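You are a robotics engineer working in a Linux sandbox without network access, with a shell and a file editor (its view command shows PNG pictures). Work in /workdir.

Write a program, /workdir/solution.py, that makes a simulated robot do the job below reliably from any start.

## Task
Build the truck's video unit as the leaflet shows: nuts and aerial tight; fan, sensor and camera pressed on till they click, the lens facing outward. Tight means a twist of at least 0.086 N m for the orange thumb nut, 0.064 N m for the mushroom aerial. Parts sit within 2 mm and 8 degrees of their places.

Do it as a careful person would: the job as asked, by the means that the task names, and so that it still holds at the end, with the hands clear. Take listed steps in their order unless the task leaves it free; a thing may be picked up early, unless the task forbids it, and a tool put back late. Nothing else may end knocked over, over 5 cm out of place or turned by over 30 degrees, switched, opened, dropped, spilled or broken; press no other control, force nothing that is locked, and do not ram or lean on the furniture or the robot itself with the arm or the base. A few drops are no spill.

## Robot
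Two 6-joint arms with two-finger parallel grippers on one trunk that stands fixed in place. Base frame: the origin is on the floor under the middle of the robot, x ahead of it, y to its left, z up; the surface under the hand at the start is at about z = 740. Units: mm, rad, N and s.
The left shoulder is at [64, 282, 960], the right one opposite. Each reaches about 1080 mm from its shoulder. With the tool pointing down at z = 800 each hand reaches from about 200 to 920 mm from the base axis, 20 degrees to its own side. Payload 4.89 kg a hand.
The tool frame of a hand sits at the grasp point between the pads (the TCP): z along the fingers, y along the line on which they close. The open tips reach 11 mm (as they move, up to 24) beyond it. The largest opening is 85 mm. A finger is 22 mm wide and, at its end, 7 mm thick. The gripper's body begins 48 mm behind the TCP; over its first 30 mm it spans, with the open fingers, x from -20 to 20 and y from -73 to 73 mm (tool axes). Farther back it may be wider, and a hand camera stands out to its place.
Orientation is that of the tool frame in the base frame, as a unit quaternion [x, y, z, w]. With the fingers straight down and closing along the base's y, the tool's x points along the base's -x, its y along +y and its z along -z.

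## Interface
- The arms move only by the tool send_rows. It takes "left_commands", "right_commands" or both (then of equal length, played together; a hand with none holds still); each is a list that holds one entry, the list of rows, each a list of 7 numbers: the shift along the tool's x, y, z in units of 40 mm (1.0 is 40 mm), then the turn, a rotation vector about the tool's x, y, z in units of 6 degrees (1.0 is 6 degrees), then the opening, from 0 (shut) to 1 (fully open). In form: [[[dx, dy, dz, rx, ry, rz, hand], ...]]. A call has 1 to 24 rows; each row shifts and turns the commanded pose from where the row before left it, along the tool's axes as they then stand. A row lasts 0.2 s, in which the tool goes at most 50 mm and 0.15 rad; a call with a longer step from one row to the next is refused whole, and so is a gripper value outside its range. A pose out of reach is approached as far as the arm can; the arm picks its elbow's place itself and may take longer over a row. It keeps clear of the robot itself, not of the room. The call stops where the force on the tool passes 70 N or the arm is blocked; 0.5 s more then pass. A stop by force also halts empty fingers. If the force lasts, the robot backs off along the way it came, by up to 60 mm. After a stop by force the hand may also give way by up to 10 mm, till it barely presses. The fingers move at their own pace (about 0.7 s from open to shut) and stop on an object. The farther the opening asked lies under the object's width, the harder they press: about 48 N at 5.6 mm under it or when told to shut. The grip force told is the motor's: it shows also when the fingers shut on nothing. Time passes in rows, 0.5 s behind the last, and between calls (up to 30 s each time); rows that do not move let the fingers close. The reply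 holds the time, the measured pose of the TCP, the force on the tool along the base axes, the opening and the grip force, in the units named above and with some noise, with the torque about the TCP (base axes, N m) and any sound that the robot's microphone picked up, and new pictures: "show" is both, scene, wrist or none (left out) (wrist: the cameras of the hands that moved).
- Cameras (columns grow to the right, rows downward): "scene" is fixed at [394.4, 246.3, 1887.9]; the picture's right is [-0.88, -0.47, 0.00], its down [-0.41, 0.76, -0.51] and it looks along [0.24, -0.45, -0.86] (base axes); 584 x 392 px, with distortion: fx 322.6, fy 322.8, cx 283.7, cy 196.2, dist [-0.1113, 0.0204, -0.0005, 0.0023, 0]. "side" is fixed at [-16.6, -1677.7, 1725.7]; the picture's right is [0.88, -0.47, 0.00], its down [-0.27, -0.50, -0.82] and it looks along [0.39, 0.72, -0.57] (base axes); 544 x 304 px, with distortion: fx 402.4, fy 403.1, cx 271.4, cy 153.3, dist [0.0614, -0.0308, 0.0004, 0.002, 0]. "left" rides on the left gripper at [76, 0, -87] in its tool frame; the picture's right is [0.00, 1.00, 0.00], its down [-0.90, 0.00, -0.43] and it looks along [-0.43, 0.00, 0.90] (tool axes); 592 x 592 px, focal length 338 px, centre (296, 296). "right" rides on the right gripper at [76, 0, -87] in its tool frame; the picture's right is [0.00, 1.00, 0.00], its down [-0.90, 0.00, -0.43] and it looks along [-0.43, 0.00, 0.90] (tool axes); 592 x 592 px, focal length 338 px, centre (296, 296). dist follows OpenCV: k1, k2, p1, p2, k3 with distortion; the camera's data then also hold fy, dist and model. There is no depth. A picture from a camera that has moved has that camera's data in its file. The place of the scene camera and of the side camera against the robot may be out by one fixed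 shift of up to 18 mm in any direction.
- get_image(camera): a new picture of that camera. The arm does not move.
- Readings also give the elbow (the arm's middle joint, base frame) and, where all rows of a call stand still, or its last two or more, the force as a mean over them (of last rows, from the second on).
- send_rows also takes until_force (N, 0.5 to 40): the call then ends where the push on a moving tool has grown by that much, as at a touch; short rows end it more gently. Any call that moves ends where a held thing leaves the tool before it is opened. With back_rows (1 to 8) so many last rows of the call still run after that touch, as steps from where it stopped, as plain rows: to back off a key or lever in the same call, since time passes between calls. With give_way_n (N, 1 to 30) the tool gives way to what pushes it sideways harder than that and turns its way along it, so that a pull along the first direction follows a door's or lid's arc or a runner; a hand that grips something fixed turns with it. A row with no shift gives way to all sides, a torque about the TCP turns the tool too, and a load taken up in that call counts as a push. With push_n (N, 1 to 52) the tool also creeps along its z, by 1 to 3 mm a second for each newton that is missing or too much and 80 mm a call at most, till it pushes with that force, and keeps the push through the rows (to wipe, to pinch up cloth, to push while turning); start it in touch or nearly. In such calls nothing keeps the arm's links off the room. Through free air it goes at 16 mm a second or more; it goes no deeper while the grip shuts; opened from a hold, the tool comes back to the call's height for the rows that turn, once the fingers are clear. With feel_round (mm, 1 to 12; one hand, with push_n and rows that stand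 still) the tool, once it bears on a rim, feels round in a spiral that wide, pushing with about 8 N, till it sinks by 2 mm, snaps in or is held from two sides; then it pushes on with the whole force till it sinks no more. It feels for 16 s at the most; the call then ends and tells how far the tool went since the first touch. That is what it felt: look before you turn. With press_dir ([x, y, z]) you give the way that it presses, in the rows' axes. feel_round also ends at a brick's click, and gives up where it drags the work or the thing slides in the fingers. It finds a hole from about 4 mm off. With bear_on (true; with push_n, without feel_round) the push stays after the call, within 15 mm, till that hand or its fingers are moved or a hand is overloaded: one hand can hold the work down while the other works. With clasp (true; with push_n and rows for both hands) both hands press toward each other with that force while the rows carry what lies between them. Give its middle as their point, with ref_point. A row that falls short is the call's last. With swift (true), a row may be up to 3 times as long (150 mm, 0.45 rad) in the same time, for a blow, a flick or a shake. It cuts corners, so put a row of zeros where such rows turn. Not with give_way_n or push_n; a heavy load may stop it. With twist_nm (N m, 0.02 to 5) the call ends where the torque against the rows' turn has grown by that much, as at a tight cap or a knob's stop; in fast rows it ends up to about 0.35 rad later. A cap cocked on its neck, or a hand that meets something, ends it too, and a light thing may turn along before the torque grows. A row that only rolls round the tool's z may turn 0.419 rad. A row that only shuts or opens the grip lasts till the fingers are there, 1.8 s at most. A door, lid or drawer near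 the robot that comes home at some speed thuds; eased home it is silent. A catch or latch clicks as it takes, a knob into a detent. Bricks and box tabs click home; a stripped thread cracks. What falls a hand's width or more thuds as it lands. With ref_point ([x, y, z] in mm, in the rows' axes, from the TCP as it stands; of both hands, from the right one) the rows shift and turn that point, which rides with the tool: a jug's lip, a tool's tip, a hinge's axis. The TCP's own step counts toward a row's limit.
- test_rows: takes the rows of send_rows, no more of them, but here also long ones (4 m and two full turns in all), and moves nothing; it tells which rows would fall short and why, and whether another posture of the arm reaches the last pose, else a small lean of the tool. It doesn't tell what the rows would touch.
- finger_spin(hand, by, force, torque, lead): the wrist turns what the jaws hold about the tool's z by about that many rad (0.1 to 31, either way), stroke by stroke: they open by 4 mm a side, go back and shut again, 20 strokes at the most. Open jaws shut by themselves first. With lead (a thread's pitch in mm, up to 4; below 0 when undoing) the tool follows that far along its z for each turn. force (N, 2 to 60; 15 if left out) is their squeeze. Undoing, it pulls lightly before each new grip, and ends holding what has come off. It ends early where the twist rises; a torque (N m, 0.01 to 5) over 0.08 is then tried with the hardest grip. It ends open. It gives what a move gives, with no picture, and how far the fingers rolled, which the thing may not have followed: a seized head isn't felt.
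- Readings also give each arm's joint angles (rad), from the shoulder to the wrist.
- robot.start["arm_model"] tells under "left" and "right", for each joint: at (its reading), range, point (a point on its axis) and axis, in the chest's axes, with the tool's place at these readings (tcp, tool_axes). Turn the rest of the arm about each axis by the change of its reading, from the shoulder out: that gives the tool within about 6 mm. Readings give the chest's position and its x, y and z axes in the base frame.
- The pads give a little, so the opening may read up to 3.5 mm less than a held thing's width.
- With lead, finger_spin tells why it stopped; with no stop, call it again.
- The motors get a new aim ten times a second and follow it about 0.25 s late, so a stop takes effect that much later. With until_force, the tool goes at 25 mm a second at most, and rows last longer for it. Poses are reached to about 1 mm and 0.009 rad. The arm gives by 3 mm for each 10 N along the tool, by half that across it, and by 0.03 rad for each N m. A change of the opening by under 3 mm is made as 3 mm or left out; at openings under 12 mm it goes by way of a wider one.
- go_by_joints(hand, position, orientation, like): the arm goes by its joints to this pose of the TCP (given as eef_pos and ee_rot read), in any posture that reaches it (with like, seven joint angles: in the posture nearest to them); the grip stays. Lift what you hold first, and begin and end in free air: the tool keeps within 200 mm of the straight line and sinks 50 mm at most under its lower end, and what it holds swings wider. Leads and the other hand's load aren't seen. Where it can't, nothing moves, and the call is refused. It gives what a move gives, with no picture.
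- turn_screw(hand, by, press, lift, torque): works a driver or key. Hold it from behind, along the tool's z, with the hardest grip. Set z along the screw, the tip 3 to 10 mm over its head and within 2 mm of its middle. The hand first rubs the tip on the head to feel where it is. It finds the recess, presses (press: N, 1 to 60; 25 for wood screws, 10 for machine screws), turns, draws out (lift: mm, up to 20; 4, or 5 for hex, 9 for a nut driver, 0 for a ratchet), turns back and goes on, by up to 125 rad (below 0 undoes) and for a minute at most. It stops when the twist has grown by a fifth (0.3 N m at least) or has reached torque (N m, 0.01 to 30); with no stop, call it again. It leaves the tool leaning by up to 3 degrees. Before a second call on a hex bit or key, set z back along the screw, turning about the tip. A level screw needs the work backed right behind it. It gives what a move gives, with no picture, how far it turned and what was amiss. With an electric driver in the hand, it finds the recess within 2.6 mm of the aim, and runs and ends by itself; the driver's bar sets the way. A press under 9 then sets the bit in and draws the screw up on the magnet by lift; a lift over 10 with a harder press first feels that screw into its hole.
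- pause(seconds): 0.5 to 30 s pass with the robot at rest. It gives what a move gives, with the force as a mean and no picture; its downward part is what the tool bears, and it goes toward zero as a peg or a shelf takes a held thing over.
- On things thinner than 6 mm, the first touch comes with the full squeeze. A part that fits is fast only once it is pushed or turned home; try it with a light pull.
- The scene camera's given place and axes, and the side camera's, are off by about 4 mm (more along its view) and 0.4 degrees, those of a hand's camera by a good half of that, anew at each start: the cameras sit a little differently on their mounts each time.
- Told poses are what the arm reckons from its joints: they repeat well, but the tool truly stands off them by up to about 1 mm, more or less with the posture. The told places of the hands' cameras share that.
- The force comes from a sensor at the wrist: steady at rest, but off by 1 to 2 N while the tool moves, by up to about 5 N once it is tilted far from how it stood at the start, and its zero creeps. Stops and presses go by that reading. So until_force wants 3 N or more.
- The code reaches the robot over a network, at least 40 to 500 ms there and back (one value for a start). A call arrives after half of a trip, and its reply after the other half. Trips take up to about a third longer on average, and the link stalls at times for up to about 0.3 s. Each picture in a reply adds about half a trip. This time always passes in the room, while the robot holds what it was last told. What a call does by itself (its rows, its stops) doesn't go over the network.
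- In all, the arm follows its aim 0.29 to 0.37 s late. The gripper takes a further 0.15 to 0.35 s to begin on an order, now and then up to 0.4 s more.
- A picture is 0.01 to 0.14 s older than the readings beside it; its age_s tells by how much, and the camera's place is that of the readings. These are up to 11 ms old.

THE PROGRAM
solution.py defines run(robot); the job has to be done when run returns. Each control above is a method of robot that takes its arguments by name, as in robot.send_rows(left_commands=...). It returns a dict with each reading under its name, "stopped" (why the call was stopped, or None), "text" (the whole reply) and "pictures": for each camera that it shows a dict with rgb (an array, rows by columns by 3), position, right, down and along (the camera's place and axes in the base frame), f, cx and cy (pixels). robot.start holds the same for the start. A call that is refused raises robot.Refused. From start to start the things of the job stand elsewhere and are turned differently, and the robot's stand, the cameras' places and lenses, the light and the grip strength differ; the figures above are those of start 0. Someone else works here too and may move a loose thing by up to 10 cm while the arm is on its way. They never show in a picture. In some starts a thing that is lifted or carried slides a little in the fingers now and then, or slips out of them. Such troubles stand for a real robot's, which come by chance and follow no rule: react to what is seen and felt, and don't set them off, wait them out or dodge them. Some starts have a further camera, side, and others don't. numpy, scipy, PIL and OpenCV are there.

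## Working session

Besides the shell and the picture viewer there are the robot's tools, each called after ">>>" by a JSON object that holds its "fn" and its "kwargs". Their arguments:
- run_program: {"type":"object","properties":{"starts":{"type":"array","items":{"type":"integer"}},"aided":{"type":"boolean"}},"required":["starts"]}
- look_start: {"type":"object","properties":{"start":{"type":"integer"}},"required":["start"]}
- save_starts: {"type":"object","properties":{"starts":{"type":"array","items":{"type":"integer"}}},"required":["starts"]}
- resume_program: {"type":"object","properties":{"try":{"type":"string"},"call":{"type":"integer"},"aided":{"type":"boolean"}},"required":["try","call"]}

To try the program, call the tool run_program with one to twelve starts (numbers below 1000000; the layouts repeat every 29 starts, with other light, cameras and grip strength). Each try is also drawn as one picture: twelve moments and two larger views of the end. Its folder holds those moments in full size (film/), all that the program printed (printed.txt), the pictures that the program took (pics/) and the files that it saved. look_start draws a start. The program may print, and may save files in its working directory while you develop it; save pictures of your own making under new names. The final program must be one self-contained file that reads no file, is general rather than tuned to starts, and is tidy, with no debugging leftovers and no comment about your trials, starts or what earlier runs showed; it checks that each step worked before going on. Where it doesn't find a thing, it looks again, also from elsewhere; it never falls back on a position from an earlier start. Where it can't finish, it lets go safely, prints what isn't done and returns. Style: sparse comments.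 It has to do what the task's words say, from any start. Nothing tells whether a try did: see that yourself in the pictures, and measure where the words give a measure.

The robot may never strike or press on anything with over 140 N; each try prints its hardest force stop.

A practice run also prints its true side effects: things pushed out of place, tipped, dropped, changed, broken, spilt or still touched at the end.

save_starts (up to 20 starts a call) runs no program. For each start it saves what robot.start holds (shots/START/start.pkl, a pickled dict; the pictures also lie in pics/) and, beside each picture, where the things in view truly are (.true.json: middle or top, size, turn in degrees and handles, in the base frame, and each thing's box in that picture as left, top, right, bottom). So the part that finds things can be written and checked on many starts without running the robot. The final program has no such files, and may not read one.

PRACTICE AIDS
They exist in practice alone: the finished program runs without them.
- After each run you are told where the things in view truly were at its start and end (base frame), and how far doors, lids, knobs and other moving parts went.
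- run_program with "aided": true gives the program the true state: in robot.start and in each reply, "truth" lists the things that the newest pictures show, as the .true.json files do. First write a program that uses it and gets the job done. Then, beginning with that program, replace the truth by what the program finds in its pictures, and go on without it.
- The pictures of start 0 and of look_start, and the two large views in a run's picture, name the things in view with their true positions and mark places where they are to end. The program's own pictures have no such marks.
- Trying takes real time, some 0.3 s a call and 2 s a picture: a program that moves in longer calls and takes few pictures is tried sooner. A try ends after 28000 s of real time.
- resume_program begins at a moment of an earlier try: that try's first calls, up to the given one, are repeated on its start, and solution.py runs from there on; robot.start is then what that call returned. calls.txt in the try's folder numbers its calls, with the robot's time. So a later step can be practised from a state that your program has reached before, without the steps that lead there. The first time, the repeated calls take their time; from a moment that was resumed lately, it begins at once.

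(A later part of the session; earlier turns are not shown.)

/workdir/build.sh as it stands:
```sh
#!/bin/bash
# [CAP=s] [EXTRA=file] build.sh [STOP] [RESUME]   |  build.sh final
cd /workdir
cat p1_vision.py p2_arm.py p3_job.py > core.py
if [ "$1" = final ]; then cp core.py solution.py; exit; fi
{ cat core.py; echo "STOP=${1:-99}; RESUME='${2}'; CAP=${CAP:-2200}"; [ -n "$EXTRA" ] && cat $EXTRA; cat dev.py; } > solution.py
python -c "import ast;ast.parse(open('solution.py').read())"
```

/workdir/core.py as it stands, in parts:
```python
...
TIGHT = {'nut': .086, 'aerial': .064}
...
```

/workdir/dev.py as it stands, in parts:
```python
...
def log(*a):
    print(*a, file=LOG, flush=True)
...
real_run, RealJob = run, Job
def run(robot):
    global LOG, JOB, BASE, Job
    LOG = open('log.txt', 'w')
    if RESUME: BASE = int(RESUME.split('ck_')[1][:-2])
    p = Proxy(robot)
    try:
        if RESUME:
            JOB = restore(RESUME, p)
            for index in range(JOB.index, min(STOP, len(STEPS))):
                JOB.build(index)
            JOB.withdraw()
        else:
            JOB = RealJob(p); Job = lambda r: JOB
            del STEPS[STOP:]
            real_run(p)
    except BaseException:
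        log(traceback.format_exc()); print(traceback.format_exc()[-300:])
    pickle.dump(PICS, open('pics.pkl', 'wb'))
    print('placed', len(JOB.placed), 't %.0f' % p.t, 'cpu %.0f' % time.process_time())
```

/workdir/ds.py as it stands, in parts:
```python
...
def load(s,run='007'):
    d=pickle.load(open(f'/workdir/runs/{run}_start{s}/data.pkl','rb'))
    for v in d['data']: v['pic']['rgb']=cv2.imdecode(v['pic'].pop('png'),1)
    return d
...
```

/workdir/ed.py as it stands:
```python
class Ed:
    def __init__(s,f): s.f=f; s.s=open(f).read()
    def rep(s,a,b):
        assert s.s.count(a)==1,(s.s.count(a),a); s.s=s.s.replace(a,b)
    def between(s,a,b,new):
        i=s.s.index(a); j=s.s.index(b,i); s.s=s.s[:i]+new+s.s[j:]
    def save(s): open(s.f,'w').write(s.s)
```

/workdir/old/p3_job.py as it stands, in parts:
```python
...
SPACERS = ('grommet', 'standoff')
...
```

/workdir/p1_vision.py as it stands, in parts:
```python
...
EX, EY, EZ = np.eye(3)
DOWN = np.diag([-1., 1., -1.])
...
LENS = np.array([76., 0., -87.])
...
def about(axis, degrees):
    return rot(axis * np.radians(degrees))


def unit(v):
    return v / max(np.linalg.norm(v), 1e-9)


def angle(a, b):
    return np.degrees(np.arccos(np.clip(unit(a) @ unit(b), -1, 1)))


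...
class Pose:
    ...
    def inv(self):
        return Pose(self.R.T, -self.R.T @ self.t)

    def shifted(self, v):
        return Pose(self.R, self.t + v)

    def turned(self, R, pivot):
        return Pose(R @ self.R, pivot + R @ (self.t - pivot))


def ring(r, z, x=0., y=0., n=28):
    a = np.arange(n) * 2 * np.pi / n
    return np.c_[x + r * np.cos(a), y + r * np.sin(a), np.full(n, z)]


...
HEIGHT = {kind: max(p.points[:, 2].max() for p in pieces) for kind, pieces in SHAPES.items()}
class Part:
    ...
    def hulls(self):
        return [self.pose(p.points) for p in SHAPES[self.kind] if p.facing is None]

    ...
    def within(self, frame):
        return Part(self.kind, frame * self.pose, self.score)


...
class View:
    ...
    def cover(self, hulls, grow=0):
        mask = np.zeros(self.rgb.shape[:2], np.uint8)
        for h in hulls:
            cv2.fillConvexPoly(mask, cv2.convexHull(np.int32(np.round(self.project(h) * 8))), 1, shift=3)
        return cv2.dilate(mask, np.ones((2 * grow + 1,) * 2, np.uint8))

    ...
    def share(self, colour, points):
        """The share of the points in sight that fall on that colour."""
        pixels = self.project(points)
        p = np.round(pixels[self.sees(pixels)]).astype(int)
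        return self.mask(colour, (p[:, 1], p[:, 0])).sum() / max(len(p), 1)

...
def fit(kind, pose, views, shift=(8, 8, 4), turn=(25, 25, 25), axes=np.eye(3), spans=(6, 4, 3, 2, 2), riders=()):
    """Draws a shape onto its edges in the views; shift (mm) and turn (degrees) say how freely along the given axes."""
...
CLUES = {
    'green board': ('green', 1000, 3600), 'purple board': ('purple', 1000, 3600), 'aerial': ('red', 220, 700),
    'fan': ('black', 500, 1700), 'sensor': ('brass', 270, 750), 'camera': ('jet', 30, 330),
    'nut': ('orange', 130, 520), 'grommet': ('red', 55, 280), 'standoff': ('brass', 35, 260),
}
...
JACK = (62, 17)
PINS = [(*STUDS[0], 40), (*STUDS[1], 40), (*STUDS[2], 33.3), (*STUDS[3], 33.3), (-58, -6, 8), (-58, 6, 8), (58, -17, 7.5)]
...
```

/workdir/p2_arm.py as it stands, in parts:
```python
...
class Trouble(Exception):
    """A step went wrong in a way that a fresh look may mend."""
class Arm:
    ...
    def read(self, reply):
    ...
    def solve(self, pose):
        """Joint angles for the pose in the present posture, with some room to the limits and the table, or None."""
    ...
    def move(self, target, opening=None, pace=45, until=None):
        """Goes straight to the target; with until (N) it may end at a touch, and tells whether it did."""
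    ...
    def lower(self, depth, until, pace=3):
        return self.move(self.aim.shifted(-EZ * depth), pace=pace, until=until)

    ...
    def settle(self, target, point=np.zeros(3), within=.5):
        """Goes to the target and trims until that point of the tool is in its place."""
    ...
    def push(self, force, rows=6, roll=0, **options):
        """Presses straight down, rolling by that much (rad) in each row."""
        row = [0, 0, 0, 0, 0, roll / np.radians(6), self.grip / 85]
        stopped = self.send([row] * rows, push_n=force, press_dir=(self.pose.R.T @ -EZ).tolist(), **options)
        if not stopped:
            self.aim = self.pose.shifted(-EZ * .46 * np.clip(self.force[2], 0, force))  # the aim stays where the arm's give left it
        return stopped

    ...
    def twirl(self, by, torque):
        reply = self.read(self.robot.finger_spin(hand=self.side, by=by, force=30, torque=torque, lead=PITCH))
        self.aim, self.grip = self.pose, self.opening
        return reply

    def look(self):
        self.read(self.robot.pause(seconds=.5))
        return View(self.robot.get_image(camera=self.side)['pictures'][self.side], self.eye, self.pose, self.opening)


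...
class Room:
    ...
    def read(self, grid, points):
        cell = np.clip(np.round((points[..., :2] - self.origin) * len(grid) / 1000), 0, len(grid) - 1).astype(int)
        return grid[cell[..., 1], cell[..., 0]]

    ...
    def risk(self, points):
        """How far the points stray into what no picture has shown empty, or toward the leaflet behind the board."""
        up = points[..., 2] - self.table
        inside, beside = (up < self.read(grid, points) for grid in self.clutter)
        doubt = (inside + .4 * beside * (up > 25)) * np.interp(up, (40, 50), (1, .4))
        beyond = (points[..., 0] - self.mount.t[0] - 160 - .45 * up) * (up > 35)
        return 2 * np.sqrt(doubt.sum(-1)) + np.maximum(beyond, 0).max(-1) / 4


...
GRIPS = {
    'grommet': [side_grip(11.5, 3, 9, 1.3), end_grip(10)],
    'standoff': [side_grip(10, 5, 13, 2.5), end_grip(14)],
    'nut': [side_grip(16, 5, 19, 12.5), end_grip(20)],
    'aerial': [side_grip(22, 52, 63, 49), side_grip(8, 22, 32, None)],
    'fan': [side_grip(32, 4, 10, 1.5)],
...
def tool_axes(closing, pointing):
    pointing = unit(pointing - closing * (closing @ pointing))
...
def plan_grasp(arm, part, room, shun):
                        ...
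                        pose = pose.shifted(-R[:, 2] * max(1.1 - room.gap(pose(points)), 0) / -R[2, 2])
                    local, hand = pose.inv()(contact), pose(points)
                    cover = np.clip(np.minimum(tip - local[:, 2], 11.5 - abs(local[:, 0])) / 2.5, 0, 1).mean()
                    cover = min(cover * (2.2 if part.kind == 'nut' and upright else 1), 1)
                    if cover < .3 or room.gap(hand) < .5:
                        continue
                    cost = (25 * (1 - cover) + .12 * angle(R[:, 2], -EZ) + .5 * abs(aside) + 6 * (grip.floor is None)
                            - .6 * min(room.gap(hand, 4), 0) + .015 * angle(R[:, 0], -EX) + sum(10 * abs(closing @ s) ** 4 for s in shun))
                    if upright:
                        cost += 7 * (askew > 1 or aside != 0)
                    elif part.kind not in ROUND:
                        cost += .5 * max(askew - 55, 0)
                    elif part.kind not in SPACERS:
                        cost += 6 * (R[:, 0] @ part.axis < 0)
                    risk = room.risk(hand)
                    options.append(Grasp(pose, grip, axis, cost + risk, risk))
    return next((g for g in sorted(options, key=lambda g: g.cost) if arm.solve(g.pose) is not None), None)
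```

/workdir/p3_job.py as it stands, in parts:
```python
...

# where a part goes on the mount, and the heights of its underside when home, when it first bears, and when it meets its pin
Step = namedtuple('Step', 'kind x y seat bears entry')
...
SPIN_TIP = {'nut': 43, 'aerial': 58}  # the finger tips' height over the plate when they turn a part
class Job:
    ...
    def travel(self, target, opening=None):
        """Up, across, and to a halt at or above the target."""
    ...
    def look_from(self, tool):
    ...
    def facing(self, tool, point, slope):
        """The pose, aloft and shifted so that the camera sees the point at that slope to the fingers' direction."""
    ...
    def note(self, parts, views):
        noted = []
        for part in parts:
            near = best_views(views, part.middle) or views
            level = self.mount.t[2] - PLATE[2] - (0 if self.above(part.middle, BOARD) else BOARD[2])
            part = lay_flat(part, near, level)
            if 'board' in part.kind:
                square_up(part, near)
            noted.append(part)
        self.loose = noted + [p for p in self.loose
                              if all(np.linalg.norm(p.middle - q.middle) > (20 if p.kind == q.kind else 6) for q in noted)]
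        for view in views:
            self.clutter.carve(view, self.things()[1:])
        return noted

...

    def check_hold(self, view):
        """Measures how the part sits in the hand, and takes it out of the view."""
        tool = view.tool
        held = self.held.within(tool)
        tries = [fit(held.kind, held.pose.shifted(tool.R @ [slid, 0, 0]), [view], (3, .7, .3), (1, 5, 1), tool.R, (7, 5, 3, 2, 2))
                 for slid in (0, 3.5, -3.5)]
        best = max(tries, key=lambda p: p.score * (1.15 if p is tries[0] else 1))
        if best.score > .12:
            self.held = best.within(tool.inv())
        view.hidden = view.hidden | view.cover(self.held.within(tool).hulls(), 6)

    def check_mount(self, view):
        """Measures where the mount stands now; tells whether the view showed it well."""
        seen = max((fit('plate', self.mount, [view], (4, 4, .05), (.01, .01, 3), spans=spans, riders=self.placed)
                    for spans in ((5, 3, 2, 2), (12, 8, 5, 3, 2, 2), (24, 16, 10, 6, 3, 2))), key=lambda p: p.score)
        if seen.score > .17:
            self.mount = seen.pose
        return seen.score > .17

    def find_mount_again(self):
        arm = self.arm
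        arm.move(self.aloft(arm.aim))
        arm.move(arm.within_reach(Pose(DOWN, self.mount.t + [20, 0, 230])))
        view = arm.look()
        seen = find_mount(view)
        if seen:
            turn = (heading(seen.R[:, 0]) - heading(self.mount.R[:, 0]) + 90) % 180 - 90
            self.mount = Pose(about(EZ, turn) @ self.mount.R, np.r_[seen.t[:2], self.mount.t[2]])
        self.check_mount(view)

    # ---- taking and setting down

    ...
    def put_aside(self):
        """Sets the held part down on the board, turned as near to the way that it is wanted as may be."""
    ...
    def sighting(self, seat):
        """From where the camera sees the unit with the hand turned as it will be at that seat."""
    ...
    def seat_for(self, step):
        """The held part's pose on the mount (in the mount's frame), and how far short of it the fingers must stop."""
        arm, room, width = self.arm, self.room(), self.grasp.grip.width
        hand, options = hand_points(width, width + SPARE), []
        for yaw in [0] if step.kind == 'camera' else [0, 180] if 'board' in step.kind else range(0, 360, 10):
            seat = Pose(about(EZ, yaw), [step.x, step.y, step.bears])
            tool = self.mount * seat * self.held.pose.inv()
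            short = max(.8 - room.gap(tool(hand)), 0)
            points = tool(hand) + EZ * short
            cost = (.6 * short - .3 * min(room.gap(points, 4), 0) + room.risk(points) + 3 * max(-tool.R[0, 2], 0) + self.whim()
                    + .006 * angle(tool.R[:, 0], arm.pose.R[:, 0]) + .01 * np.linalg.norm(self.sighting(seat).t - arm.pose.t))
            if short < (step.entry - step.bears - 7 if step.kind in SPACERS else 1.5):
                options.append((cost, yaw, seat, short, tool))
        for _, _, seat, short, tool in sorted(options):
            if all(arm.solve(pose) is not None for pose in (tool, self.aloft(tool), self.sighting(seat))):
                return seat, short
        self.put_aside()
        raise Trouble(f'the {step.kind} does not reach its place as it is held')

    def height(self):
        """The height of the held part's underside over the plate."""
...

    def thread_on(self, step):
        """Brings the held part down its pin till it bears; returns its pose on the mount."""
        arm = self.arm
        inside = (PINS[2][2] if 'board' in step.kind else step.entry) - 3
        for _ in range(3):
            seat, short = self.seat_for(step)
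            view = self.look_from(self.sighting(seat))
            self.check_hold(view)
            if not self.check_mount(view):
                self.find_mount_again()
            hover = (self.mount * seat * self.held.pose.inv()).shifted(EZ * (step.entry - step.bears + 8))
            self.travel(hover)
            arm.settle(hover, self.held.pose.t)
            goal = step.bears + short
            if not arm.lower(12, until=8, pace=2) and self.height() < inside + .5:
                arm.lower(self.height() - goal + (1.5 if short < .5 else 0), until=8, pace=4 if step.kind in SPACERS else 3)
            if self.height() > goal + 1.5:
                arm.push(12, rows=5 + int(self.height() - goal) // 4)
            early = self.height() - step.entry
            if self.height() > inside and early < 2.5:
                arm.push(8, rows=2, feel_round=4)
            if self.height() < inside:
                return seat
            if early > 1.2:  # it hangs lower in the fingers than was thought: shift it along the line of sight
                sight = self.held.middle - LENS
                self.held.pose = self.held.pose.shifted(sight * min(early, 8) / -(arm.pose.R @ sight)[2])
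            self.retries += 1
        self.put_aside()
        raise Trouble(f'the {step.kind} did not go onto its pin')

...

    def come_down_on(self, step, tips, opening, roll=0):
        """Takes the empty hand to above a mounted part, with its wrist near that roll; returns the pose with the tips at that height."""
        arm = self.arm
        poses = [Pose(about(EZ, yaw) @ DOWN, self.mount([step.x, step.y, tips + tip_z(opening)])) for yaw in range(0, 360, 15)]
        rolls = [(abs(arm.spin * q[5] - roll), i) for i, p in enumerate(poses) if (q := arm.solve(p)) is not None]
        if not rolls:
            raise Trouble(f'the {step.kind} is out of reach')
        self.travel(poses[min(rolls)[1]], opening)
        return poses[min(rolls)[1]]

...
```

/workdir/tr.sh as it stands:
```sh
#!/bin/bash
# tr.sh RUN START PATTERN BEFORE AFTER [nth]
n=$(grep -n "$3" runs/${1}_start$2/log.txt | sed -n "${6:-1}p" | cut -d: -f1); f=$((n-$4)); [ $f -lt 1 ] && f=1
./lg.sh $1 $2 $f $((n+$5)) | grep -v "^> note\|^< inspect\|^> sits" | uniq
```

View /workdir/v/a.png

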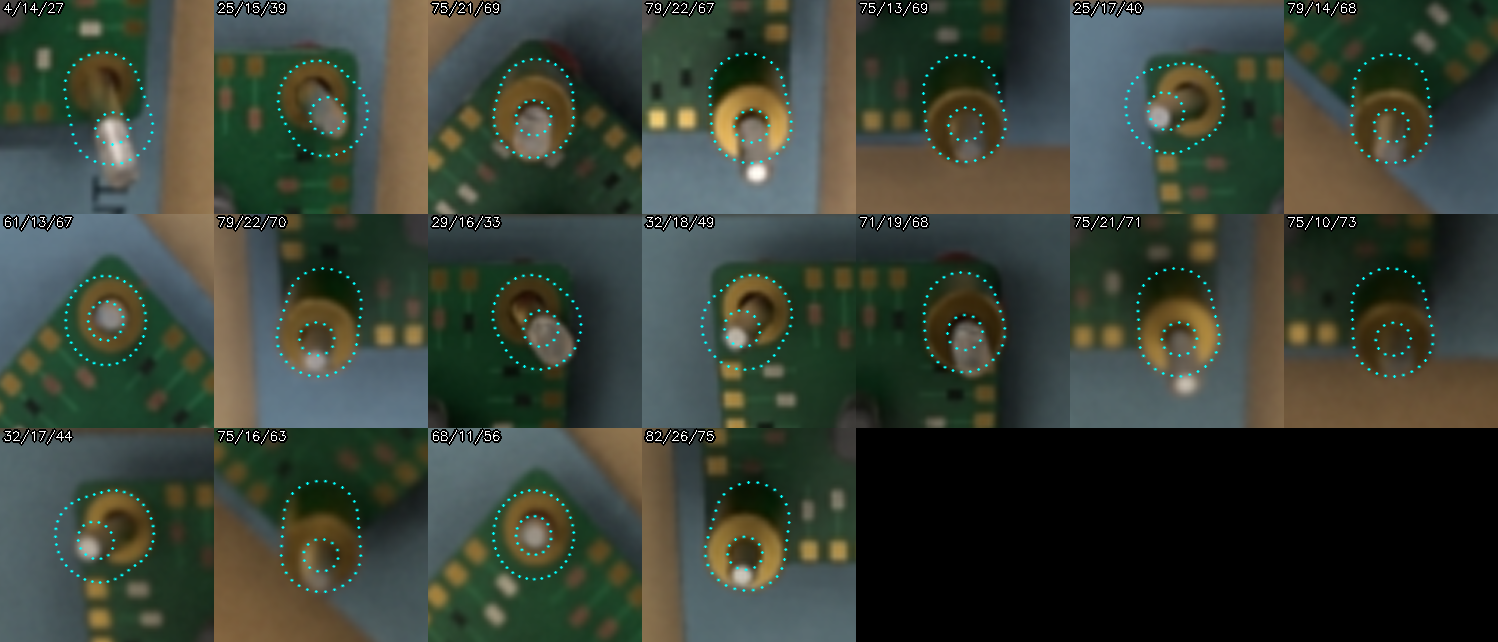

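```bash
cd /workdir; python - <<'E'
from ed import Ed
e=Ed('p2_arm.py')
e.rep("""    def look(self):
        self.read(self.robot.pause(seconds=.5))
""","""    def upward_force(self):
        self.read(self.robot.pause(seconds=.5))
        return self.force[2]

    def look(self):
        self.read(self.robot.pause(seconds=.5))
""")
e.rep("return 2 * np.sqrt(doubt.sum(-1))","return 3 * np.sqrt(doubt.sum(-1))")
e.rep("""                    if upright:
                        cost += 7 * (askew > 1 or aside != 0)
""","""                    if 'board' in part.kind:
                        cost += 6 * (R[:, 0] @ part.pose.R[:, 1] > .7)  # the wrist would be at its stop over the mount
                    if upright:
                        cost += 7 * (askew > 1 or aside != 0)
""")
e.save()
e=Ed('p3_job.py')
e.between("# where a part goes on the mount","TIGHT =","""# where a part goes on the mount, and the heights of its underside: when home, when it first bears, surely on its pins, and on top of them
Step = namedtuple('Step', 'kind x y seat bears inside entry')
STEPS = ([Step('grommet', x, y, 0, 0, h - 3, h) for x, y, h in PINS[:4]] + [Step('green board', 0, 0, 10, 10, 30, 40)]
         + [Step('standoff', x, y, 12, 12, h - 3, h) for x, y, h in PINS[:4]] + [Step('purple board', 0, 0, 26, 26, 30, 40)]
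         + [Step('nut', x, y, 28, 31, 36, 40) for x, y, _ in PINS[:2]]
         + [Step('fan', 0, 0, 38.5, 40.3, 43, 46), Step('camera', -58, 0, 0, 1.3, 5, 8), Step('sensor', 58, -17, 0, 2, 5, 7.5),
            Step('aerial', *JACK, 4, 7, 11, 12)])
""")
e.between("    def check_hold(self, view):","    def check_mount(","""    def check_hold(self, view):
        \"\"\"Measures how the part sits in the hand, and takes it out of the view.\"\"\"
        tool = view.tool
        held = self.held.within(tool)
        sink = 3 if 'board' in held.kind else .3

        def trial(slid, turned, freedom, merit):
            start = held.pose.turned(about(tool.R[:, 1], turned), held.pose(self.grasp.grip.contact.mean(0))).shifted(tool.R[:, 0] * slid)
            part = fit(held.kind, start, [view], (3, .7, sink), (.01, freedom, 1), tool.R, (7, 5, 3, 2, 2))
            return part.score * merit, part

        _, best = max([trial(0, 0, .01, 1)] + [trial(slid, 0, .01, .85) for slid in (-3.5, 3.5)]
                      + [trial(0, turned, 5, .85) for turned in (0, -8, 8)], key=lambda t: t[0])
        if best.score > .12:
            self.held = best.within(tool.inv())
        view.hidden = view.hidden | view.cover(self.held.within(tool).hulls(), 6)

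""")
e.rep("""        if seen.score > .17:
            self.mount = seen.pose
        return seen.score > .17""","""        if seen.score > .13:
            self.mount = seen.pose
        return seen.score > .13""")
e.rep("""        self.check_mount(view)

    # ---- taking""","""        if not self.check_mount(view):
            raise Trouble('the mount is not where it was')

    # ---- taking""")
e.rep("""+ .01 * np.linalg.norm(self.sighting(seat).t - arm.pose.t))
""","""+ .01 * np.linalg.norm(self.sighting(seat).t - arm.pose.t)
                    + 30 * ('board' in step.kind and yaw > 0))
""")
e.between("    def thread_on(self, step):","    def come_down_on(","""    def caught(self, unloaded):
        \"\"\"Tries the held part with a light pull: one that has caught on its pin lifts the loose mount, and is set back.\"\"\"
        arm = self.arm
        arm.move(arm.pose.shifted(EZ * 3.5), pace=2)
        heavy = arm.upward_force() < unloaded - .7
        if heavy:
            arm.lower(5, until=5, pace=2)
        return heavy

    def thread_on(self, step):
        \"\"\"Brings the held part down its pin till it bears; returns its pose on the mount.\"\"\"
        arm = self.arm
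        for _ in range(3):
            seat, short = self.seat_for(step)
            view = self.look_from(self.sighting(seat))
            self.check_hold(view)
            if not self.check_mount(view):
                self.find_mount_again()
            hover = (self.mount * seat * self.held.pose.inv()).shifted(EZ * (step.entry - step.bears + 8))
            self.travel(hover)
            arm.settle(hover, self.held.pose.t)
            goal, unloaded = step.bears + short, arm.upward_force()
            if not arm.lower(12, until=8, pace=2) and arm.force[2] < unloaded + 3:
                arm.lower(self.height() - goal + (1.5 if short < .5 else 0), until=8, pace=4 if step.kind in SPACERS else 3)
            if self.height() > goal + 2.5:
                arm.push(12, rows=5 + int(self.height() - goal) // 4)
            early = self.height() - step.entry
            if self.height() > step.inside and early < 3:
                arm.push(8, rows=2, feel_round=4)
            if self.height() < step.inside or self.caught(unloaded):
                return seat
            if early > 1.2:  # it hangs lower in the fingers than was thought: shift it along the line of sight
                sight = self.held.middle - LENS
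                self.held.pose = self.held.pose.shifted(sight * min(early, 8) / -(arm.pose.R @ sight)[2])
            self.retries += 1
        self.put_aside()
        raise Trouble(f'the {step.kind} did not go onto its pin')

    def confirm(self, step, seat):
        \"\"\"Looks whether the part that was let go sits on its pin.\"\"\"
        arm, place = self.arm, self.mount(seat.t)
        yaws = sorted(range(-90, 91, 45), key=lambda a: angle(about(EZ, a) @ -EX, arm.pose.R[:, 0]))
        for yaw in yaws[:3]:
            view = self.look_from(self.facing(Pose(about(EZ, yaw) @ DOWN, place + EZ * 70), place, .4))
            if not self.check_mount(view, [Part(step.kind, seat)]):
                self.find_mount_again()
            lifts = range(0, int(step.entry - step.bears) - 4, 4) if step.kind in SPACERS else [0]
            if any(self.sits(step.kind, self.mount * seat.shifted(EZ * up), view) for up in lifts):
                self.placed.append(Part(step.kind, seat))
                return
        self.lost_at = place
        raise Trouble(f'the {step.kind} does not sit on its pin')

    def sits(self, kind, pose, view):
        seen = fit(kind, pose, [view], (1, 1, 2), (3, 3, 3), spans=(4, 3, 2))
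        top, least = (ring(19, 2), .3) if 'board' in kind else (ring(.37 * GRIPS[kind][0].width, HEIGHT[kind] - 1), .55)
        shown = view.share('white' if kind == 'camera' else CLUES[kind][0], seen.pose(top)) > least
        return shown and (seen.score > .18 or kind == 'standoff') and np.linalg.norm(seen.pose.t - pose.t) < 3.5

""")
e.rep("def check_mount(self, view):","def check_mount(self, view, added=()):")
e.rep("spans=spans, riders=self.placed)","spans=spans, riders=[*self.placed, *added])")
e.save()
E
cat > x_torque.py <<'E'
def extra(job):
    def look(step):
        arm=job.arm; job.look_from(job.facing(Pose(DOWN,job.mount([step.x,step.y,100])),job.mount([step.x,step.y,30]),.3))
        T=[t for t in job.robot.truth if step.kind in t['name']]
        return [(t['centre'],t['yaw']) for t in T]
    if len(job.placed)<16: return
    for step,torques in((STEPS[15],(.096,.125,.16)),(STEPS[10],(.129,.17,.22))):
        log('TQ before',step.kind,look(step))
        for tq in torques:
            arm=job.arm; w=GRIPS[step.kind][0].width
            tool=job.come_down_on(step,SPIN_TIP[step.kind]+(step.kind=='nut'),w+4,roll=-2)
            if step.kind=='nut':
                d=job.mount.R@np.array([1.,-1,0]); R=min((tool_axes(unit(d)*k,-EZ) for k in(1,-1)),key=lambda R:R[0,0]); tool=Pose(R,tool.t+EZ*1); job.travel(tool)
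            arm.settle(tool.shifted(EZ*15),EZ*24); arm.lower(15,until=5)
            r=arm.twirl(.5,tq)
            log('TQ',step.kind,tq,[l for l in r['text'].split('\n') if l.startswith(('fingers','stopped','heard'))],look(step))
E
python - <<'E'
from ed import Ed
e=Ed('/workdir/dev.py')
e.rep("""            real_run(p)
""","""            real_run(p)
            if 'extra' in globals(): extra(JOB)
""")
e.save()
E
CAP=2100 EXTRA=x_torque.py ./build.sh; python - <<'E'
from rp import *
import pickle
class R: pass
r=R(); r.start=pickle.load(open('shots/0/start.pkl','rb')); r.start.setdefault('text','')
j=Job(r)
for side,a in j.arms.items():
  for x in (550,660,770):
    print(side,x,[h for h in range(-180,180,10) if a.solve(Pose(about(EZ,h+180)@DOWN,[x,55,800])) is None])
E
```

```text
left 550 [-40, -30, -20, -10]
left 660 [-30, -20, -10]
left 770 [-30, -20, -10, 0]
right 550 [20, 30, 40, 50]
right 660 [10, 20, 30, 40]
right 770 [10, 20, 30, 40]
```

```bash
cd /workdir; cat > x_torque.py <<'E'
_tighten=Job.tighten
def tighten_test(job,step):
    _tighten(job,step)
    if step is STEPS[10]: return
    arm=job.arm
    def look():
        arm.look()
        return [(t['centre'],t['yaw']) for t in job.robot.truth if step.kind in t['name'] and np.linalg.norm((t['centre']-arm.pose.t)[:2])<8]
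    log('TQ before',step.kind,look())
    for k in (1.5,1.9,2.4):
        r=arm.twirl(1,k*TIGHT[step.kind])
        log('TQ',step.kind,k,[l[:30] for l in r['text'].split('\n') if l.startswith(('fingers','stopped','heard'))],look())
Job.tighten=tighten_test
E
sed -i "s/                    if 'board' in part.kind:\$/                    if 'board' in part.kind or part.kind == 'camera':/" p2_arm.py; grep -n "or part.kind == 'camera'" p2_arm.py
CAP=2100 EXTRA=x_torque.py ./build.sh
```

```text
286:                    if 'board' in part.kind or part.kind == 'camera':
```

>>> {"fn": "run_program", "kwargs": {"starts": [3,6,7,12,16,19,20,25], "aided": true}}

```text
start 3: the program ran to its end; ended at 1301 s after 666 calls; force stops 0; side effects: none; picture: runs/012_start3/film.png
truly, at the start (base frame, mm): red grommet middle [820.0, 39.0, 751.0], turned 127.0 degrees; brass standoff middle [846.0, 83.0, 747.0], turned -3.0 degrees; red grommet middle [822.0, 227.0, 751.0], turned -128.0 degrees; brass standoff middle [786.0, 10.0, 753.0], turned -12.0 degrees; red grommet middle [625.0, 317.0, 745.0], turned -169.0 degrees; brass standoff middle [842.0, -112.0, 747.0], turned -169.0 degrees; red grommet middle [584.0, 227.0, 745.0], turned -130.0 degrees; brass standoff middle [766.0, 57.0, 753.0], turned -102.0 degrees; green power board middle [691.0, 290.0, 752.0], turned -2.0 degrees; purple transmitter board middle [606.0, 61.0, 756.0], turned 176.0 degrees; orange thumb nut middle [850.0, 188.0, 748.0], turned -84.0 degrees; orange thumb nut middle [611.0, -76.0, 754.0], turned -50.0 degrees; round fan middle [721.0, 213.0, 751.0], turned -142.0 degrees; white camera middle [595.0, 169.0, 758.0], turned -62.0 degrees; yellow position sensor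 middle [818.0, -50.0, 753.0], turned 159.0 degrees; mushroom aerial middle [675.0, -60.0, 755.0], turned 127.0 degrees
truly, at the end (base frame, mm): green power board middle [714.0, 55.0, 767.0], turned -90.0 degrees; purple transmitter board middle [715.0, 56.0, 787.0], turned -89.0 degrees; orange thumb nut middle [735.0, 36.0, 789.0], turned -122.0 degrees; orange thumb nut middle [695.0, 76.0, 789.0], turned 134.0 degrees; round fan middle [715.0, 56.0, 795.0], turned -163.0 degrees; white camera middle [714.0, 119.0, 765.0], turned -90.0 degrees; yellow position sensor middle [698.0, -2.0, 758.0], turned -166.0 degrees; mushroom aerial middle [732.0, -6.0, 789.0], turned 177.0 degrees; caddy middle [632.0, 417.0, 757.0], turned -90.0 degrees; folded club t-shirt middle [651.0, -328.0, 771.0], turned -89.0 degrees; folded club t-shirt middle [649.0, -336.0, 750.0], turned -91.0 degrees
the fingers met something over the camera; trying again
placed 16 t 1301 cpu 26

start 6: the program ran to its end; ended at 1615 s after 720 calls; force stops 0; side effects: none; picture: runs/012_start6/film.png
truly, at the start (base frame, mm): red grommet middle [681.0, 315.0, 746.0], turned 178.0 degrees; brass standoff middle [652.0, -169.0, 753.0], turned 59.0 degrees; red grommet middle [734.0, 227.0, 746.0], turned -90.0 degrees; brass standoff middle [482.0, -78.0, 747.0], turned -114.0 degrees; red grommet middle [555.0, -129.0, 751.0], turned 70.0 degrees; brass standoff middle [691.0, -62.0, 753.0], turned 107.0 degrees; red grommet middle [680.0, -17.0, 751.0], turned -178.0 degrees; brass standoff middle [652.0, -78.0, 753.0], turned 146.0 degrees; green power board middle [616.0, 272.0, 752.0], turned -154.0 degrees; purple transmitter board middle [529.0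, 51.0, 756.0], turned -40.0 degrees; orange thumb nut middle [737.0, 293.0, 750.0], turned -31.0 degrees; orange thumb nut middle [748.0, 35.0, 748.0], turned -27.0 degrees; round fan middle [737.0, 175.0, 749.0], turned -156.0 degrees; white camera middle [494.0, 195.0, 758.0], turned 169.0 degrees; yellow position sensor middle [499.0, -174.0, 752.0], turned 109.0 degrees; mushroom aerial middle [691.0, 114.0, 756.0], turned -24.0 degrees
truly, at the end (base frame, mm): green power board middle [622.0, 58.0, 767.0], turned -92.0 degrees; purple transmitter board middle [622.0, 58.0, 787.0], turned -91.0 degrees; orange thumb nut middle [641.0, 37.0, 789.0], turned -146.0 degrees; orange thumb nut middle [602.0, 79.0, 789.0], turned 74.0 degrees; round fan middle [622.0, 58.0, 795.0], turned 169.0 degrees; white camera middle [623.0, 121.0, 765.0], turned -91.0 degrees; yellow position sensor middle [603.0, 1.0, 758.0], turned -37.0 degrees; mushroom aerial middle [636.0, -4.0, 789.0], turned 75.0 degrees; caddy middle [532.0, 417.0, 757.0], turned -90.0 degrees; folded club t-shirt middle [551.0, -328.0, 771.0], turned -89.0 degrees; folded club t-shirt middle [549.0, -336.0, 750.0], turned -91.0 degrees; stopwatch middle [671.0, 437.0, 748.0], turned -82.0 degrees; transponder middle [665.0, 360.0, 748.0], turned -102.0 degrees; thermometer middle [749.0, 360.0, 749.0], turned -84.0 degrees; tachometer middle [760.0, 435.0, 749.0], turned -95.0 degrees
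placed 16 t 1615 cpu 30

start 7: the program ran to its end; ended at 1376 s after 648 calls; force stops 0; side effects: none; picture: runs/012_start7/film.png
truly, at the start (base frame, mm): red grommet middle [514.0, 105.0, 751.0], turned -177.0 degrees; brass standoff middle [500.0, -189.0, 753.0], turned -47.0 degrees; red grommet middle [632.0, 251.0, 751.0], turned 10.0 degrees; brass standoff middle [481.0, -122.0, 753.0], turned 82.0 degrees; red grommet middle [637.0, -32.0, 751.0], turned -171.0 degrees; brass standoff middle [468.0, -150.0, 753.0], turned 94.0 degrees; red grommet middle [513.0, 13.0, 751.0], turned -7.0 degrees; brass standoff middle [434.0, 109.0, 747.0], turned -107.0 degrees; green power board middle [541.0, 216.0, 752.0], turned 148.0 degrees; purple transmitter board middle [654.0, 145.0, 756.0], turned 81.0 degrees; orange thumb nut middle [674.0, -211.0, 748.0], turned -99.0 degrees; orange thumb nut middle [645.0, -105.0, 754.0], turned 165.0 degrees; round fan middle [458.0, -34.0, 751.0], turned 9.0 degrees; white camera middle [460.0, 154.0, 760.0], turned 97.0 degrees; yellow position sensor middle [454.0, 52.0, 753.0], turned -55.0 degrees; mushroom aerial middle [409.0, -106.0, 749.0], turned 10.0 degrees
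truly, at the end (base frame, mm): brass standoff middle [585.0, 78.0, 770.0], turned -64.0 degrees; red grommet middle [584.0, 78.0, 756.0], turned 25.0 degrees; red grommet middle [544.0, 79.0, 756.0], turned -4.0 degrees; brass standoff middle [545.0, 79.0, 770.0], turned -9.0 degrees; green power board middle [564.0, 59.0, 767.0], turned -91.0 degrees; purple transmitter board middle [564.0, 59.0, 787.0], turned -91.0 degrees; orange thumb nut middle [584.0, 38.0, 789.0], turned 81.0 degrees; orange thumb nut middle [545.0, 79.0, 789.0], turned 138.0 degrees; round fan middle [564.0, 59.0, 795.0], turned -2.0 degrees; white camera middle [566.0, 122.0, 765.0], turned -91.0 degrees; yellow position sensor middle [546.0, 1.0, 758.0], turned -13.0 degrees; mushroom aerial middle [580.0, -4.0, 789.0], turned 67.0 degrees; caddy middle [482.0, 417.0, 757.0], turned -90.0 degrees; folded club t-shirt middle [501.0, -328.0, 771.0], turned -89.0 degrees; folded club t-shirt middle [499.0, -336.0, 750.0], turned -91.0 degrees; stopwatch middle [621.0, 437.0, 748.0], turned -82.0 degrees
the hand met something near the nut; trying again
placed 16 t 1376 cpu 33

start 12: the program ran to its end; ended at 1384 s after 935 calls; force stops 0; side effects: none; picture: runs/012_start12/film.png
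truly, at the start (base frame, mm): red grommet middle [712.0, 107.0, 751.0], turned 25.0 degrees; brass standoff middle [890.0, 26.0, 745.0], turned 93.0 degrees; red grommet middle [640.0, -26.0, 746.0], turned -85.0 degrees; brass standoff middle [865.0, -4.0, 753.0], turned 113.0 degrees; red grommet middle [705.0, -29.0, 751.0], turned -94.0 degrees; brass standoff middle [633.0, -112.0, 747.0], turned -134.0 degrees; red grommet middle [670.0, 185.0, 751.0], turned 93.0 degrees; brass standoff middle [723.0, -190.0, 753.0], turned -178.0 degrees; green power board middle [728.0, 202.0, 752.0], turned -27.0 degrees; purple transmitter board middle [638.0, 49.0, 754.0], turned 49.0 degrees; orange thumb nut middle [866.0, 323.0, 748.0], turned -168.0 degrees; orange thumb nut middle [868.0, 240.0, 754.0], turned 77.0 degrees; round fan middle [840.0, 180.0, 751.0], turned -90.0 degrees; white camera middle [635.0, 176.0, 754.0], turned 105.0 degrees; yellow position sensor middle [868.0, -163.0, 753.0], turned -161.0 degrees; mushroom aerial middle [846.0, -48.0, 756.0], turned 145.0 degrees
truly, at the end (base frame, mm): red grommet middle [786.0, 73.0, 756.0], turned 63.0 degrees; red grommet middle [746.0, 33.0, 756.0], turned 175.0 degrees; brass standoff middle [786.0, 74.0, 770.0], turned 109.0 degrees; red grommet middle [746.0, 74.0, 756.0], turned 149.0 degrees; brass standoff middle [745.0, 73.0, 770.0], turned -177.0 degrees; green power board middle [765.0, 53.0, 767.0], turned -90.0 degrees; purple transmitter board middle [765.0, 54.0, 787.0], turned -90.0 degrees; orange thumb nut middle [746.0, 73.0, 789.0], turned 176.0 degrees; orange thumb nut middle [749.0, 191.0, 754.0], turned -84.0 degrees; round fan middle [841.0, 179.0, 751.0], turned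 -90.0 degrees; white camera middle [635.0, 176.0, 754.0], turned 105.0 degrees; yellow position sensor middle [868.0, -164.0, 753.0], turned -161.0 degrees; mushroom aerial middle [844.0, -51.0, 755.0], turned -141.0 degrees; caddy middle [682.0, 417.0, 757.0], turned -90.0 degrees; folded club t-shirt middle [701.0, -328.0, 771.0], turned -89.0 degrees; folded club t-shirt middle [699.0, -336.0, 750.0], turned -91.0 degrees
the fingers did not get the grommet; trying again
the nut could not be taken the right way up; trying again
the nut could not be taken the right way up; trying again
the nut could not be taken the right way up; trying again
the nut could not be taken the right way up; trying again
the nut could not be taken the right way up; trying again
the nut could not be taken the right way up; trying again
the nut could not be taken the right way up
Not done: nut, fan, camera, sensor, aerial
placed 11 t 1384 cpu 42

start 16: the program ran to its end; ended at 2100 s after 961 calls; force stops 0; side effects: video camera is still touched; picture: runs/012_start16/film.png
truly, at the start (base frame, mm): red grommet middle [816.0, 240.0, 751.0], turned 164.0 degrees; brass standoff middle [706.0, -81.0, 753.0], turned -147.0 degrees; red grommet middle [638.0, 306.0, 745.0], turned 45.0 degrees; brass standoff middle [635.0, 239.0, 747.0], turned -46.0 degrees; red grommet middle [822.0, -103.0, 751.0], turned 73.0 degrees; brass standoff middle [859.0, -172.0, 753.0], turned -96.0 degrees; red grommet middle [631.0, -132.0, 745.0], turned 92.0 degrees; brass standoff middle [642.0, 28.0, 745.0], turned -89.0 degrees; green power board middle [876.0, 171.0, 752.0], turned 71.0 degrees; purple transmitter board middle [718.0, -143.0, 756.0], turned -76.0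 degrees; orange thumb nut middle [660.0, 125.0, 754.0], turned -26.0 degrees; orange thumb nut middle [855.0, 251.0, 754.0], turned 42.0 degrees; round fan middle [880.0, -36.0, 751.0], turned 44.0 degrees; white camera middle [749.0, 316.0, 761.0], turned 90.0 degrees; yellow position sensor middle [805.0, -168.0, 753.0], turned -144.0 degrees; mushroom aerial middle [695.0, 20.0, 755.0], turned 68.0 degrees
truly, at the end (base frame, mm): green power board middle [771.0, 72.0, 767.0], turned -90.0 degrees; purple transmitter board middle [771.0, 72.0, 787.0], turned -90.0 degrees; orange thumb nut middle [751.0, 92.0, 789.0], turned 62.0 degrees; orange thumb nut middle [791.0, 52.0, 789.0], turned 67.0 degrees; round fan middle [771.0, 72.0, 795.0], turned 37.0 degrees; white camera middle [771.0, 134.0, 781.0], turned -90.0 degrees; yellow position sensor middle [810.0, -152.0, 753.0], turned -144.0 degrees; mushroom aerial middle [701.0, 38.0, 755.0], turned 67.0 degrees; roof mount middle [771.0, 72.0, 768.0], turned -90.0 degrees; video kit board middle [771.0, 72.0, 747.0], turned -90.0 degrees; transponder middle [815.0, 360.0, 748.0], turned -102.0 degrees; thermometer middle [899.0, 360.0, 749.0], turned -84.0 degrees; video unit leaflet middle [1046.0, 81.0, 873.0], turned -83.0 degrees; caddy middle [682.0, 417.0, 757.0], turned -90.0 degrees; stopwatch middle [821.0, 437.0, 748.0], turned -82.0 degrees; tachometer middle [910.0, 435.0, 749.0], turned -95.0 degrees
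the camera did not go onto its pin; trying again
the camera did not go onto its pin; trying again
the camera did not go onto its pin; trying again
the camera did not go onto its pin; trying again
the camera did not go onto its pin; trying again
the camera did not go onto its pin; trying again
ows]}, **options))['stopped']
                        ~~~~~~~~~~~~~~~~~~~~^^^^^^^^^^^^^^^^^^^^^^^^^^^^^^^^^^^^^^^^^^^^^^^^
  File "solution.py", line 1476, in call
    if s.t > CAP: raise KeyboardInterrupt('time cap')
                  ^^^^^^^^^^^^^^^^^^^^^^^^^^^^^^^^^^^
KeyboardInterrupt: time cap

placed 13 t 2100 cpu 35

start 19: the program ran to its end; ended at 1320 s after 653 calls; force stops 0; side effects: none; picture: runs/012_start19/film.png
truly, at the start (base frame, mm): red grommet middle [729.0, 208.0, 751.0], turned -130.0 degrees; brass standoff middle [733.0, 296.0, 753.0], turned 77.0 degrees; red grommet middle [622.0, 71.0, 751.0], turned -41.0 degrees; brass standoff middle [849.0, -82.0, 747.0], turned 139.0 degrees; red grommet middle [776.0, 142.0, 751.0], turned 48.0 degrees; brass standoff middle [822.0, 132.0, 753.0], turned 152.0 degrees; red grommet middle [627.0, 111.0, 751.0], turned -132.0 degrees; brass standoff middle [774.0, 72.0, 753.0], turned -177.0 degrees; green power board middle [580.0, 212.0, 750.0], turned 129.0 degrees; purple transmitter board middle [604.0, -8.0, 756.0], turned -174.0 degrees; orange thumb nut middle [849.0, -19.0, 748.0], turned 35.0 degrees; orange thumb nut middle [856.0, 179.0, 748.0], turned -175.0 degrees; round fan middle [737.0, -72.0, 751.0], turned 48.0 degrees; white camera middle [771.0, 193.0, 760.0], turned -108.0 degrees; yellow position sensor middle [599.0, -99.0, 752.0], turned 86.0 degrees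; mushroom aerial middle [824.0, -168.0, 753.0], turned 47.0 degrees
truly, at the end (base frame, mm): green power board middle [715.0, 55.0, 767.0], turned -90.0 degrees; purple transmitter board middle [716.0, 55.0, 787.0], turned -90.0 degrees; orange thumb nut middle [696.0, 74.0, 789.0], turned 138.0 degrees; orange thumb nut middle [736.0, 35.0, 789.0], turned -100.0 degrees; round fan middle [716.0, 55.0, 795.0], turned 20.0 degrees; white camera middle [715.0, 118.0, 765.0], turned -89.0 degrees; yellow position sensor middle [699.0, -4.0, 758.0], turned 104.0 degrees; mushroom aerial middle [733.0, -7.0, 789.0], turned -103.0 degrees; caddy middle [632.0, 417.0, 757.0], turned -90.0 degrees; folded club t-shirt middle [651.0, -328.0, 771.0], turned -89.0 degrees; folded club t-shirt middle [649.0, -336.0, 750.0], turned -91.0 degrees
the part slipped out of the fingers; trying again
placed 16 t 1320 cpu 27

start 20: the program ran to its end; ended at 1202 s after 616 calls; force stops 0; side effects: none; picture: runs/012_start20/film.png
truly, at the start (base frame, mm): red grommet middle [793.0, 69.0, 751.0], turned 132.0 degrees; brass standoff middle [747.0, 190.0, 753.0], turned -119.0 degrees; red grommet middle [760.0, 158.0, 751.0], turned -80.0 degrees; brass standoff middle [639.0, 175.0, 753.0], turned -122.0 degrees; red grommet middle [713.0, -86.0, 751.0], turned -32.0 degrees; brass standoff middle [786.0, -191.0, 753.0], turned -116.0 degrees; red grommet middle [776.0, -72.0, 751.0], turned -16.0 degrees; brass standoff middle [835.0, -176.0, 745.0], turned 95.0 degrees; green power board middle [811.0, 271.0, 752.0], turned -168.0 degrees; purple transmitter board middle [618.0, -139.0, 756.0], turned 146.0 degrees; orange thumb nut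 middle [697.0, 164.0, 754.0], turned -151.0 degrees; orange thumb nut middle [591.0, 201.0, 748.0], turned -163.0 degrees; round fan middle [830.0, -70.0, 751.0], turned 75.0 degrees; white camera middle [675.0, 312.0, 758.0], turned -148.0 degrees; yellow position sensor middle [753.0, -150.0, 753.0], turned 57.0 degrees; mushroom aerial middle [648.0, 75.0, 755.0], turned -172.0 degrees
truly, at the end (base frame, mm): red grommet middle [697.0, 77.0, 756.0], turned 132.0 degrees; brass standoff middle [737.0, 76.0, 770.0], turned -61.0 degrees; red grommet middle [737.0, 36.0, 756.0], turned -95.0 degrees; brass standoff middle [697.0, 76.0, 770.0], turned -95.0 degrees; red grommet middle [737.0, 76.0, 756.0], turned -65.0 degrees; green power board middle [718.0, 56.0, 767.0], turned -90.0 degrees; purple transmitter board middle [717.0, 56.0, 787.0], turned -90.0 degrees; orange thumb nut middle [697.0, 76.0, 789.0], turned 53.0 degrees; orange thumb nut middle [737.0, 36.0, 789.0], turned 51.0 degrees; round fan middle [717.0, 56.0, 795.0], turned -39.0 degrees; white camera middle [676.0, 315.0, 758.0], turned -147.0 degrees; yellow position sensor middle [755.0, -149.0, 753.0], turned 57.0 degrees; mushroom aerial middle [649.0, 76.0, 755.0], turned -172.0 degrees; caddy middle [632.0, 417.0, 757.0], turned -90.0 degrees; folded club t-shirt middle [651.0, -328.0, 771.0], turned -89.0 degrees; folded club t-shirt middle [649.0, -336.0, 750.0], turned -91.0 degrees
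the fingers did not get the standoff; trying again
the hand met something near the standoff; trying again
the fingers met something over the standoff; trying again
there is no way to take the camera; trying again
there is no way to take the camera; trying again
there is no way to take the camera; trying again
there is no way to take the camera; trying again
there is no way to take the camera; trying again
there is no way to take the camera; trying again
there is no way to take the camera
Not done: camera, sensor, aerial
placed 13 t 1202 cpu 38

start 25: the program ran to its end; ended at 1528 s after 751 calls; force stops 0; side effects: none; picture: runs/012_start25/film.png
truly, at the start (base frame, mm): red grommet middle [633.0, 258.0, 745.0], turned 19.0 degrees; brass standoff middle [683.0, -115.0, 753.0], turned 67.0 degrees; red grommet middle [839.0, -36.0, 751.0], turned -52.0 degrees; brass standoff middle [721.0, -176.0, 753.0], turned -5.0 degrees; red grommet middle [755.0, 287.0, 751.0], turned 153.0 degrees; brass standoff middle [645.0, 4.0, 747.0], turned 122.0 degrees; red grommet middle [900.0, 118.0, 745.0], turned 68.0 degrees; green power board middle [857.0, 283.0, 752.0], turned -5.0 degrees; purple transmitter board middle [633.0, -66.0, 753.0], turned 179.0 degrees; orange thumb nut middle [684.0, 328.0, 748.0], turned 94.0 degrees; orange thumb nut middle [709.0, 165.0, 754.0], turned 151.0 degrees; round fan middle [856.0, -95.0, 751.0], turned 176.0 degrees; white camera middle [822.0, 170.0, 760.0], turned -160.0 degrees; yellow position sensor middle [887.0, -155.0, 750.0], turned -44.0 degrees; mushroom aerial middle [846.0, 20.0, 755.0], turned 5.0 degrees; folded club t-shirt middle [701.0, -328.0, 771.0], turned -89.0 degrees
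truly, at the end (base frame, mm): red grommet middle [786.0, 31.0, 756.0], turned 141.0 degrees; green power board middle [766.0, 51.0, 767.0], turned -89.0 degrees; purple transmitter board middle [765.0, 51.0, 787.0], turned -90.0 degrees; orange thumb nut middle [786.0, 31.0, 789.0], turned 6.0 degrees; orange thumb nut middle [746.0, 71.0, 789.0], turned 58.0 degrees; round fan middle [765.0, 51.0, 795.0], turned 157.0 degrees; white camera middle [766.0, 114.0, 765.0], turned -90.0 degrees; yellow position sensor middle [749.0, -7.0, 758.0], turned 29.0 degrees; mushroom aerial middle [783.0, -11.0, 789.0], turned -72.0 degrees; caddy middle [682.0, 417.0, 757.0], turned -90.0 degrees; folded club t-shirt middle [701.0, -328.0, 771.0], turned -89.0 degrees; folded club t-shirt middle [699.0, -336.0, 750.0], turned -91.0 degrees
the fingers did not get the grommet; trying again
the part slipped out of the fingers; trying again
placed 16 t 1528 cpu 33
```

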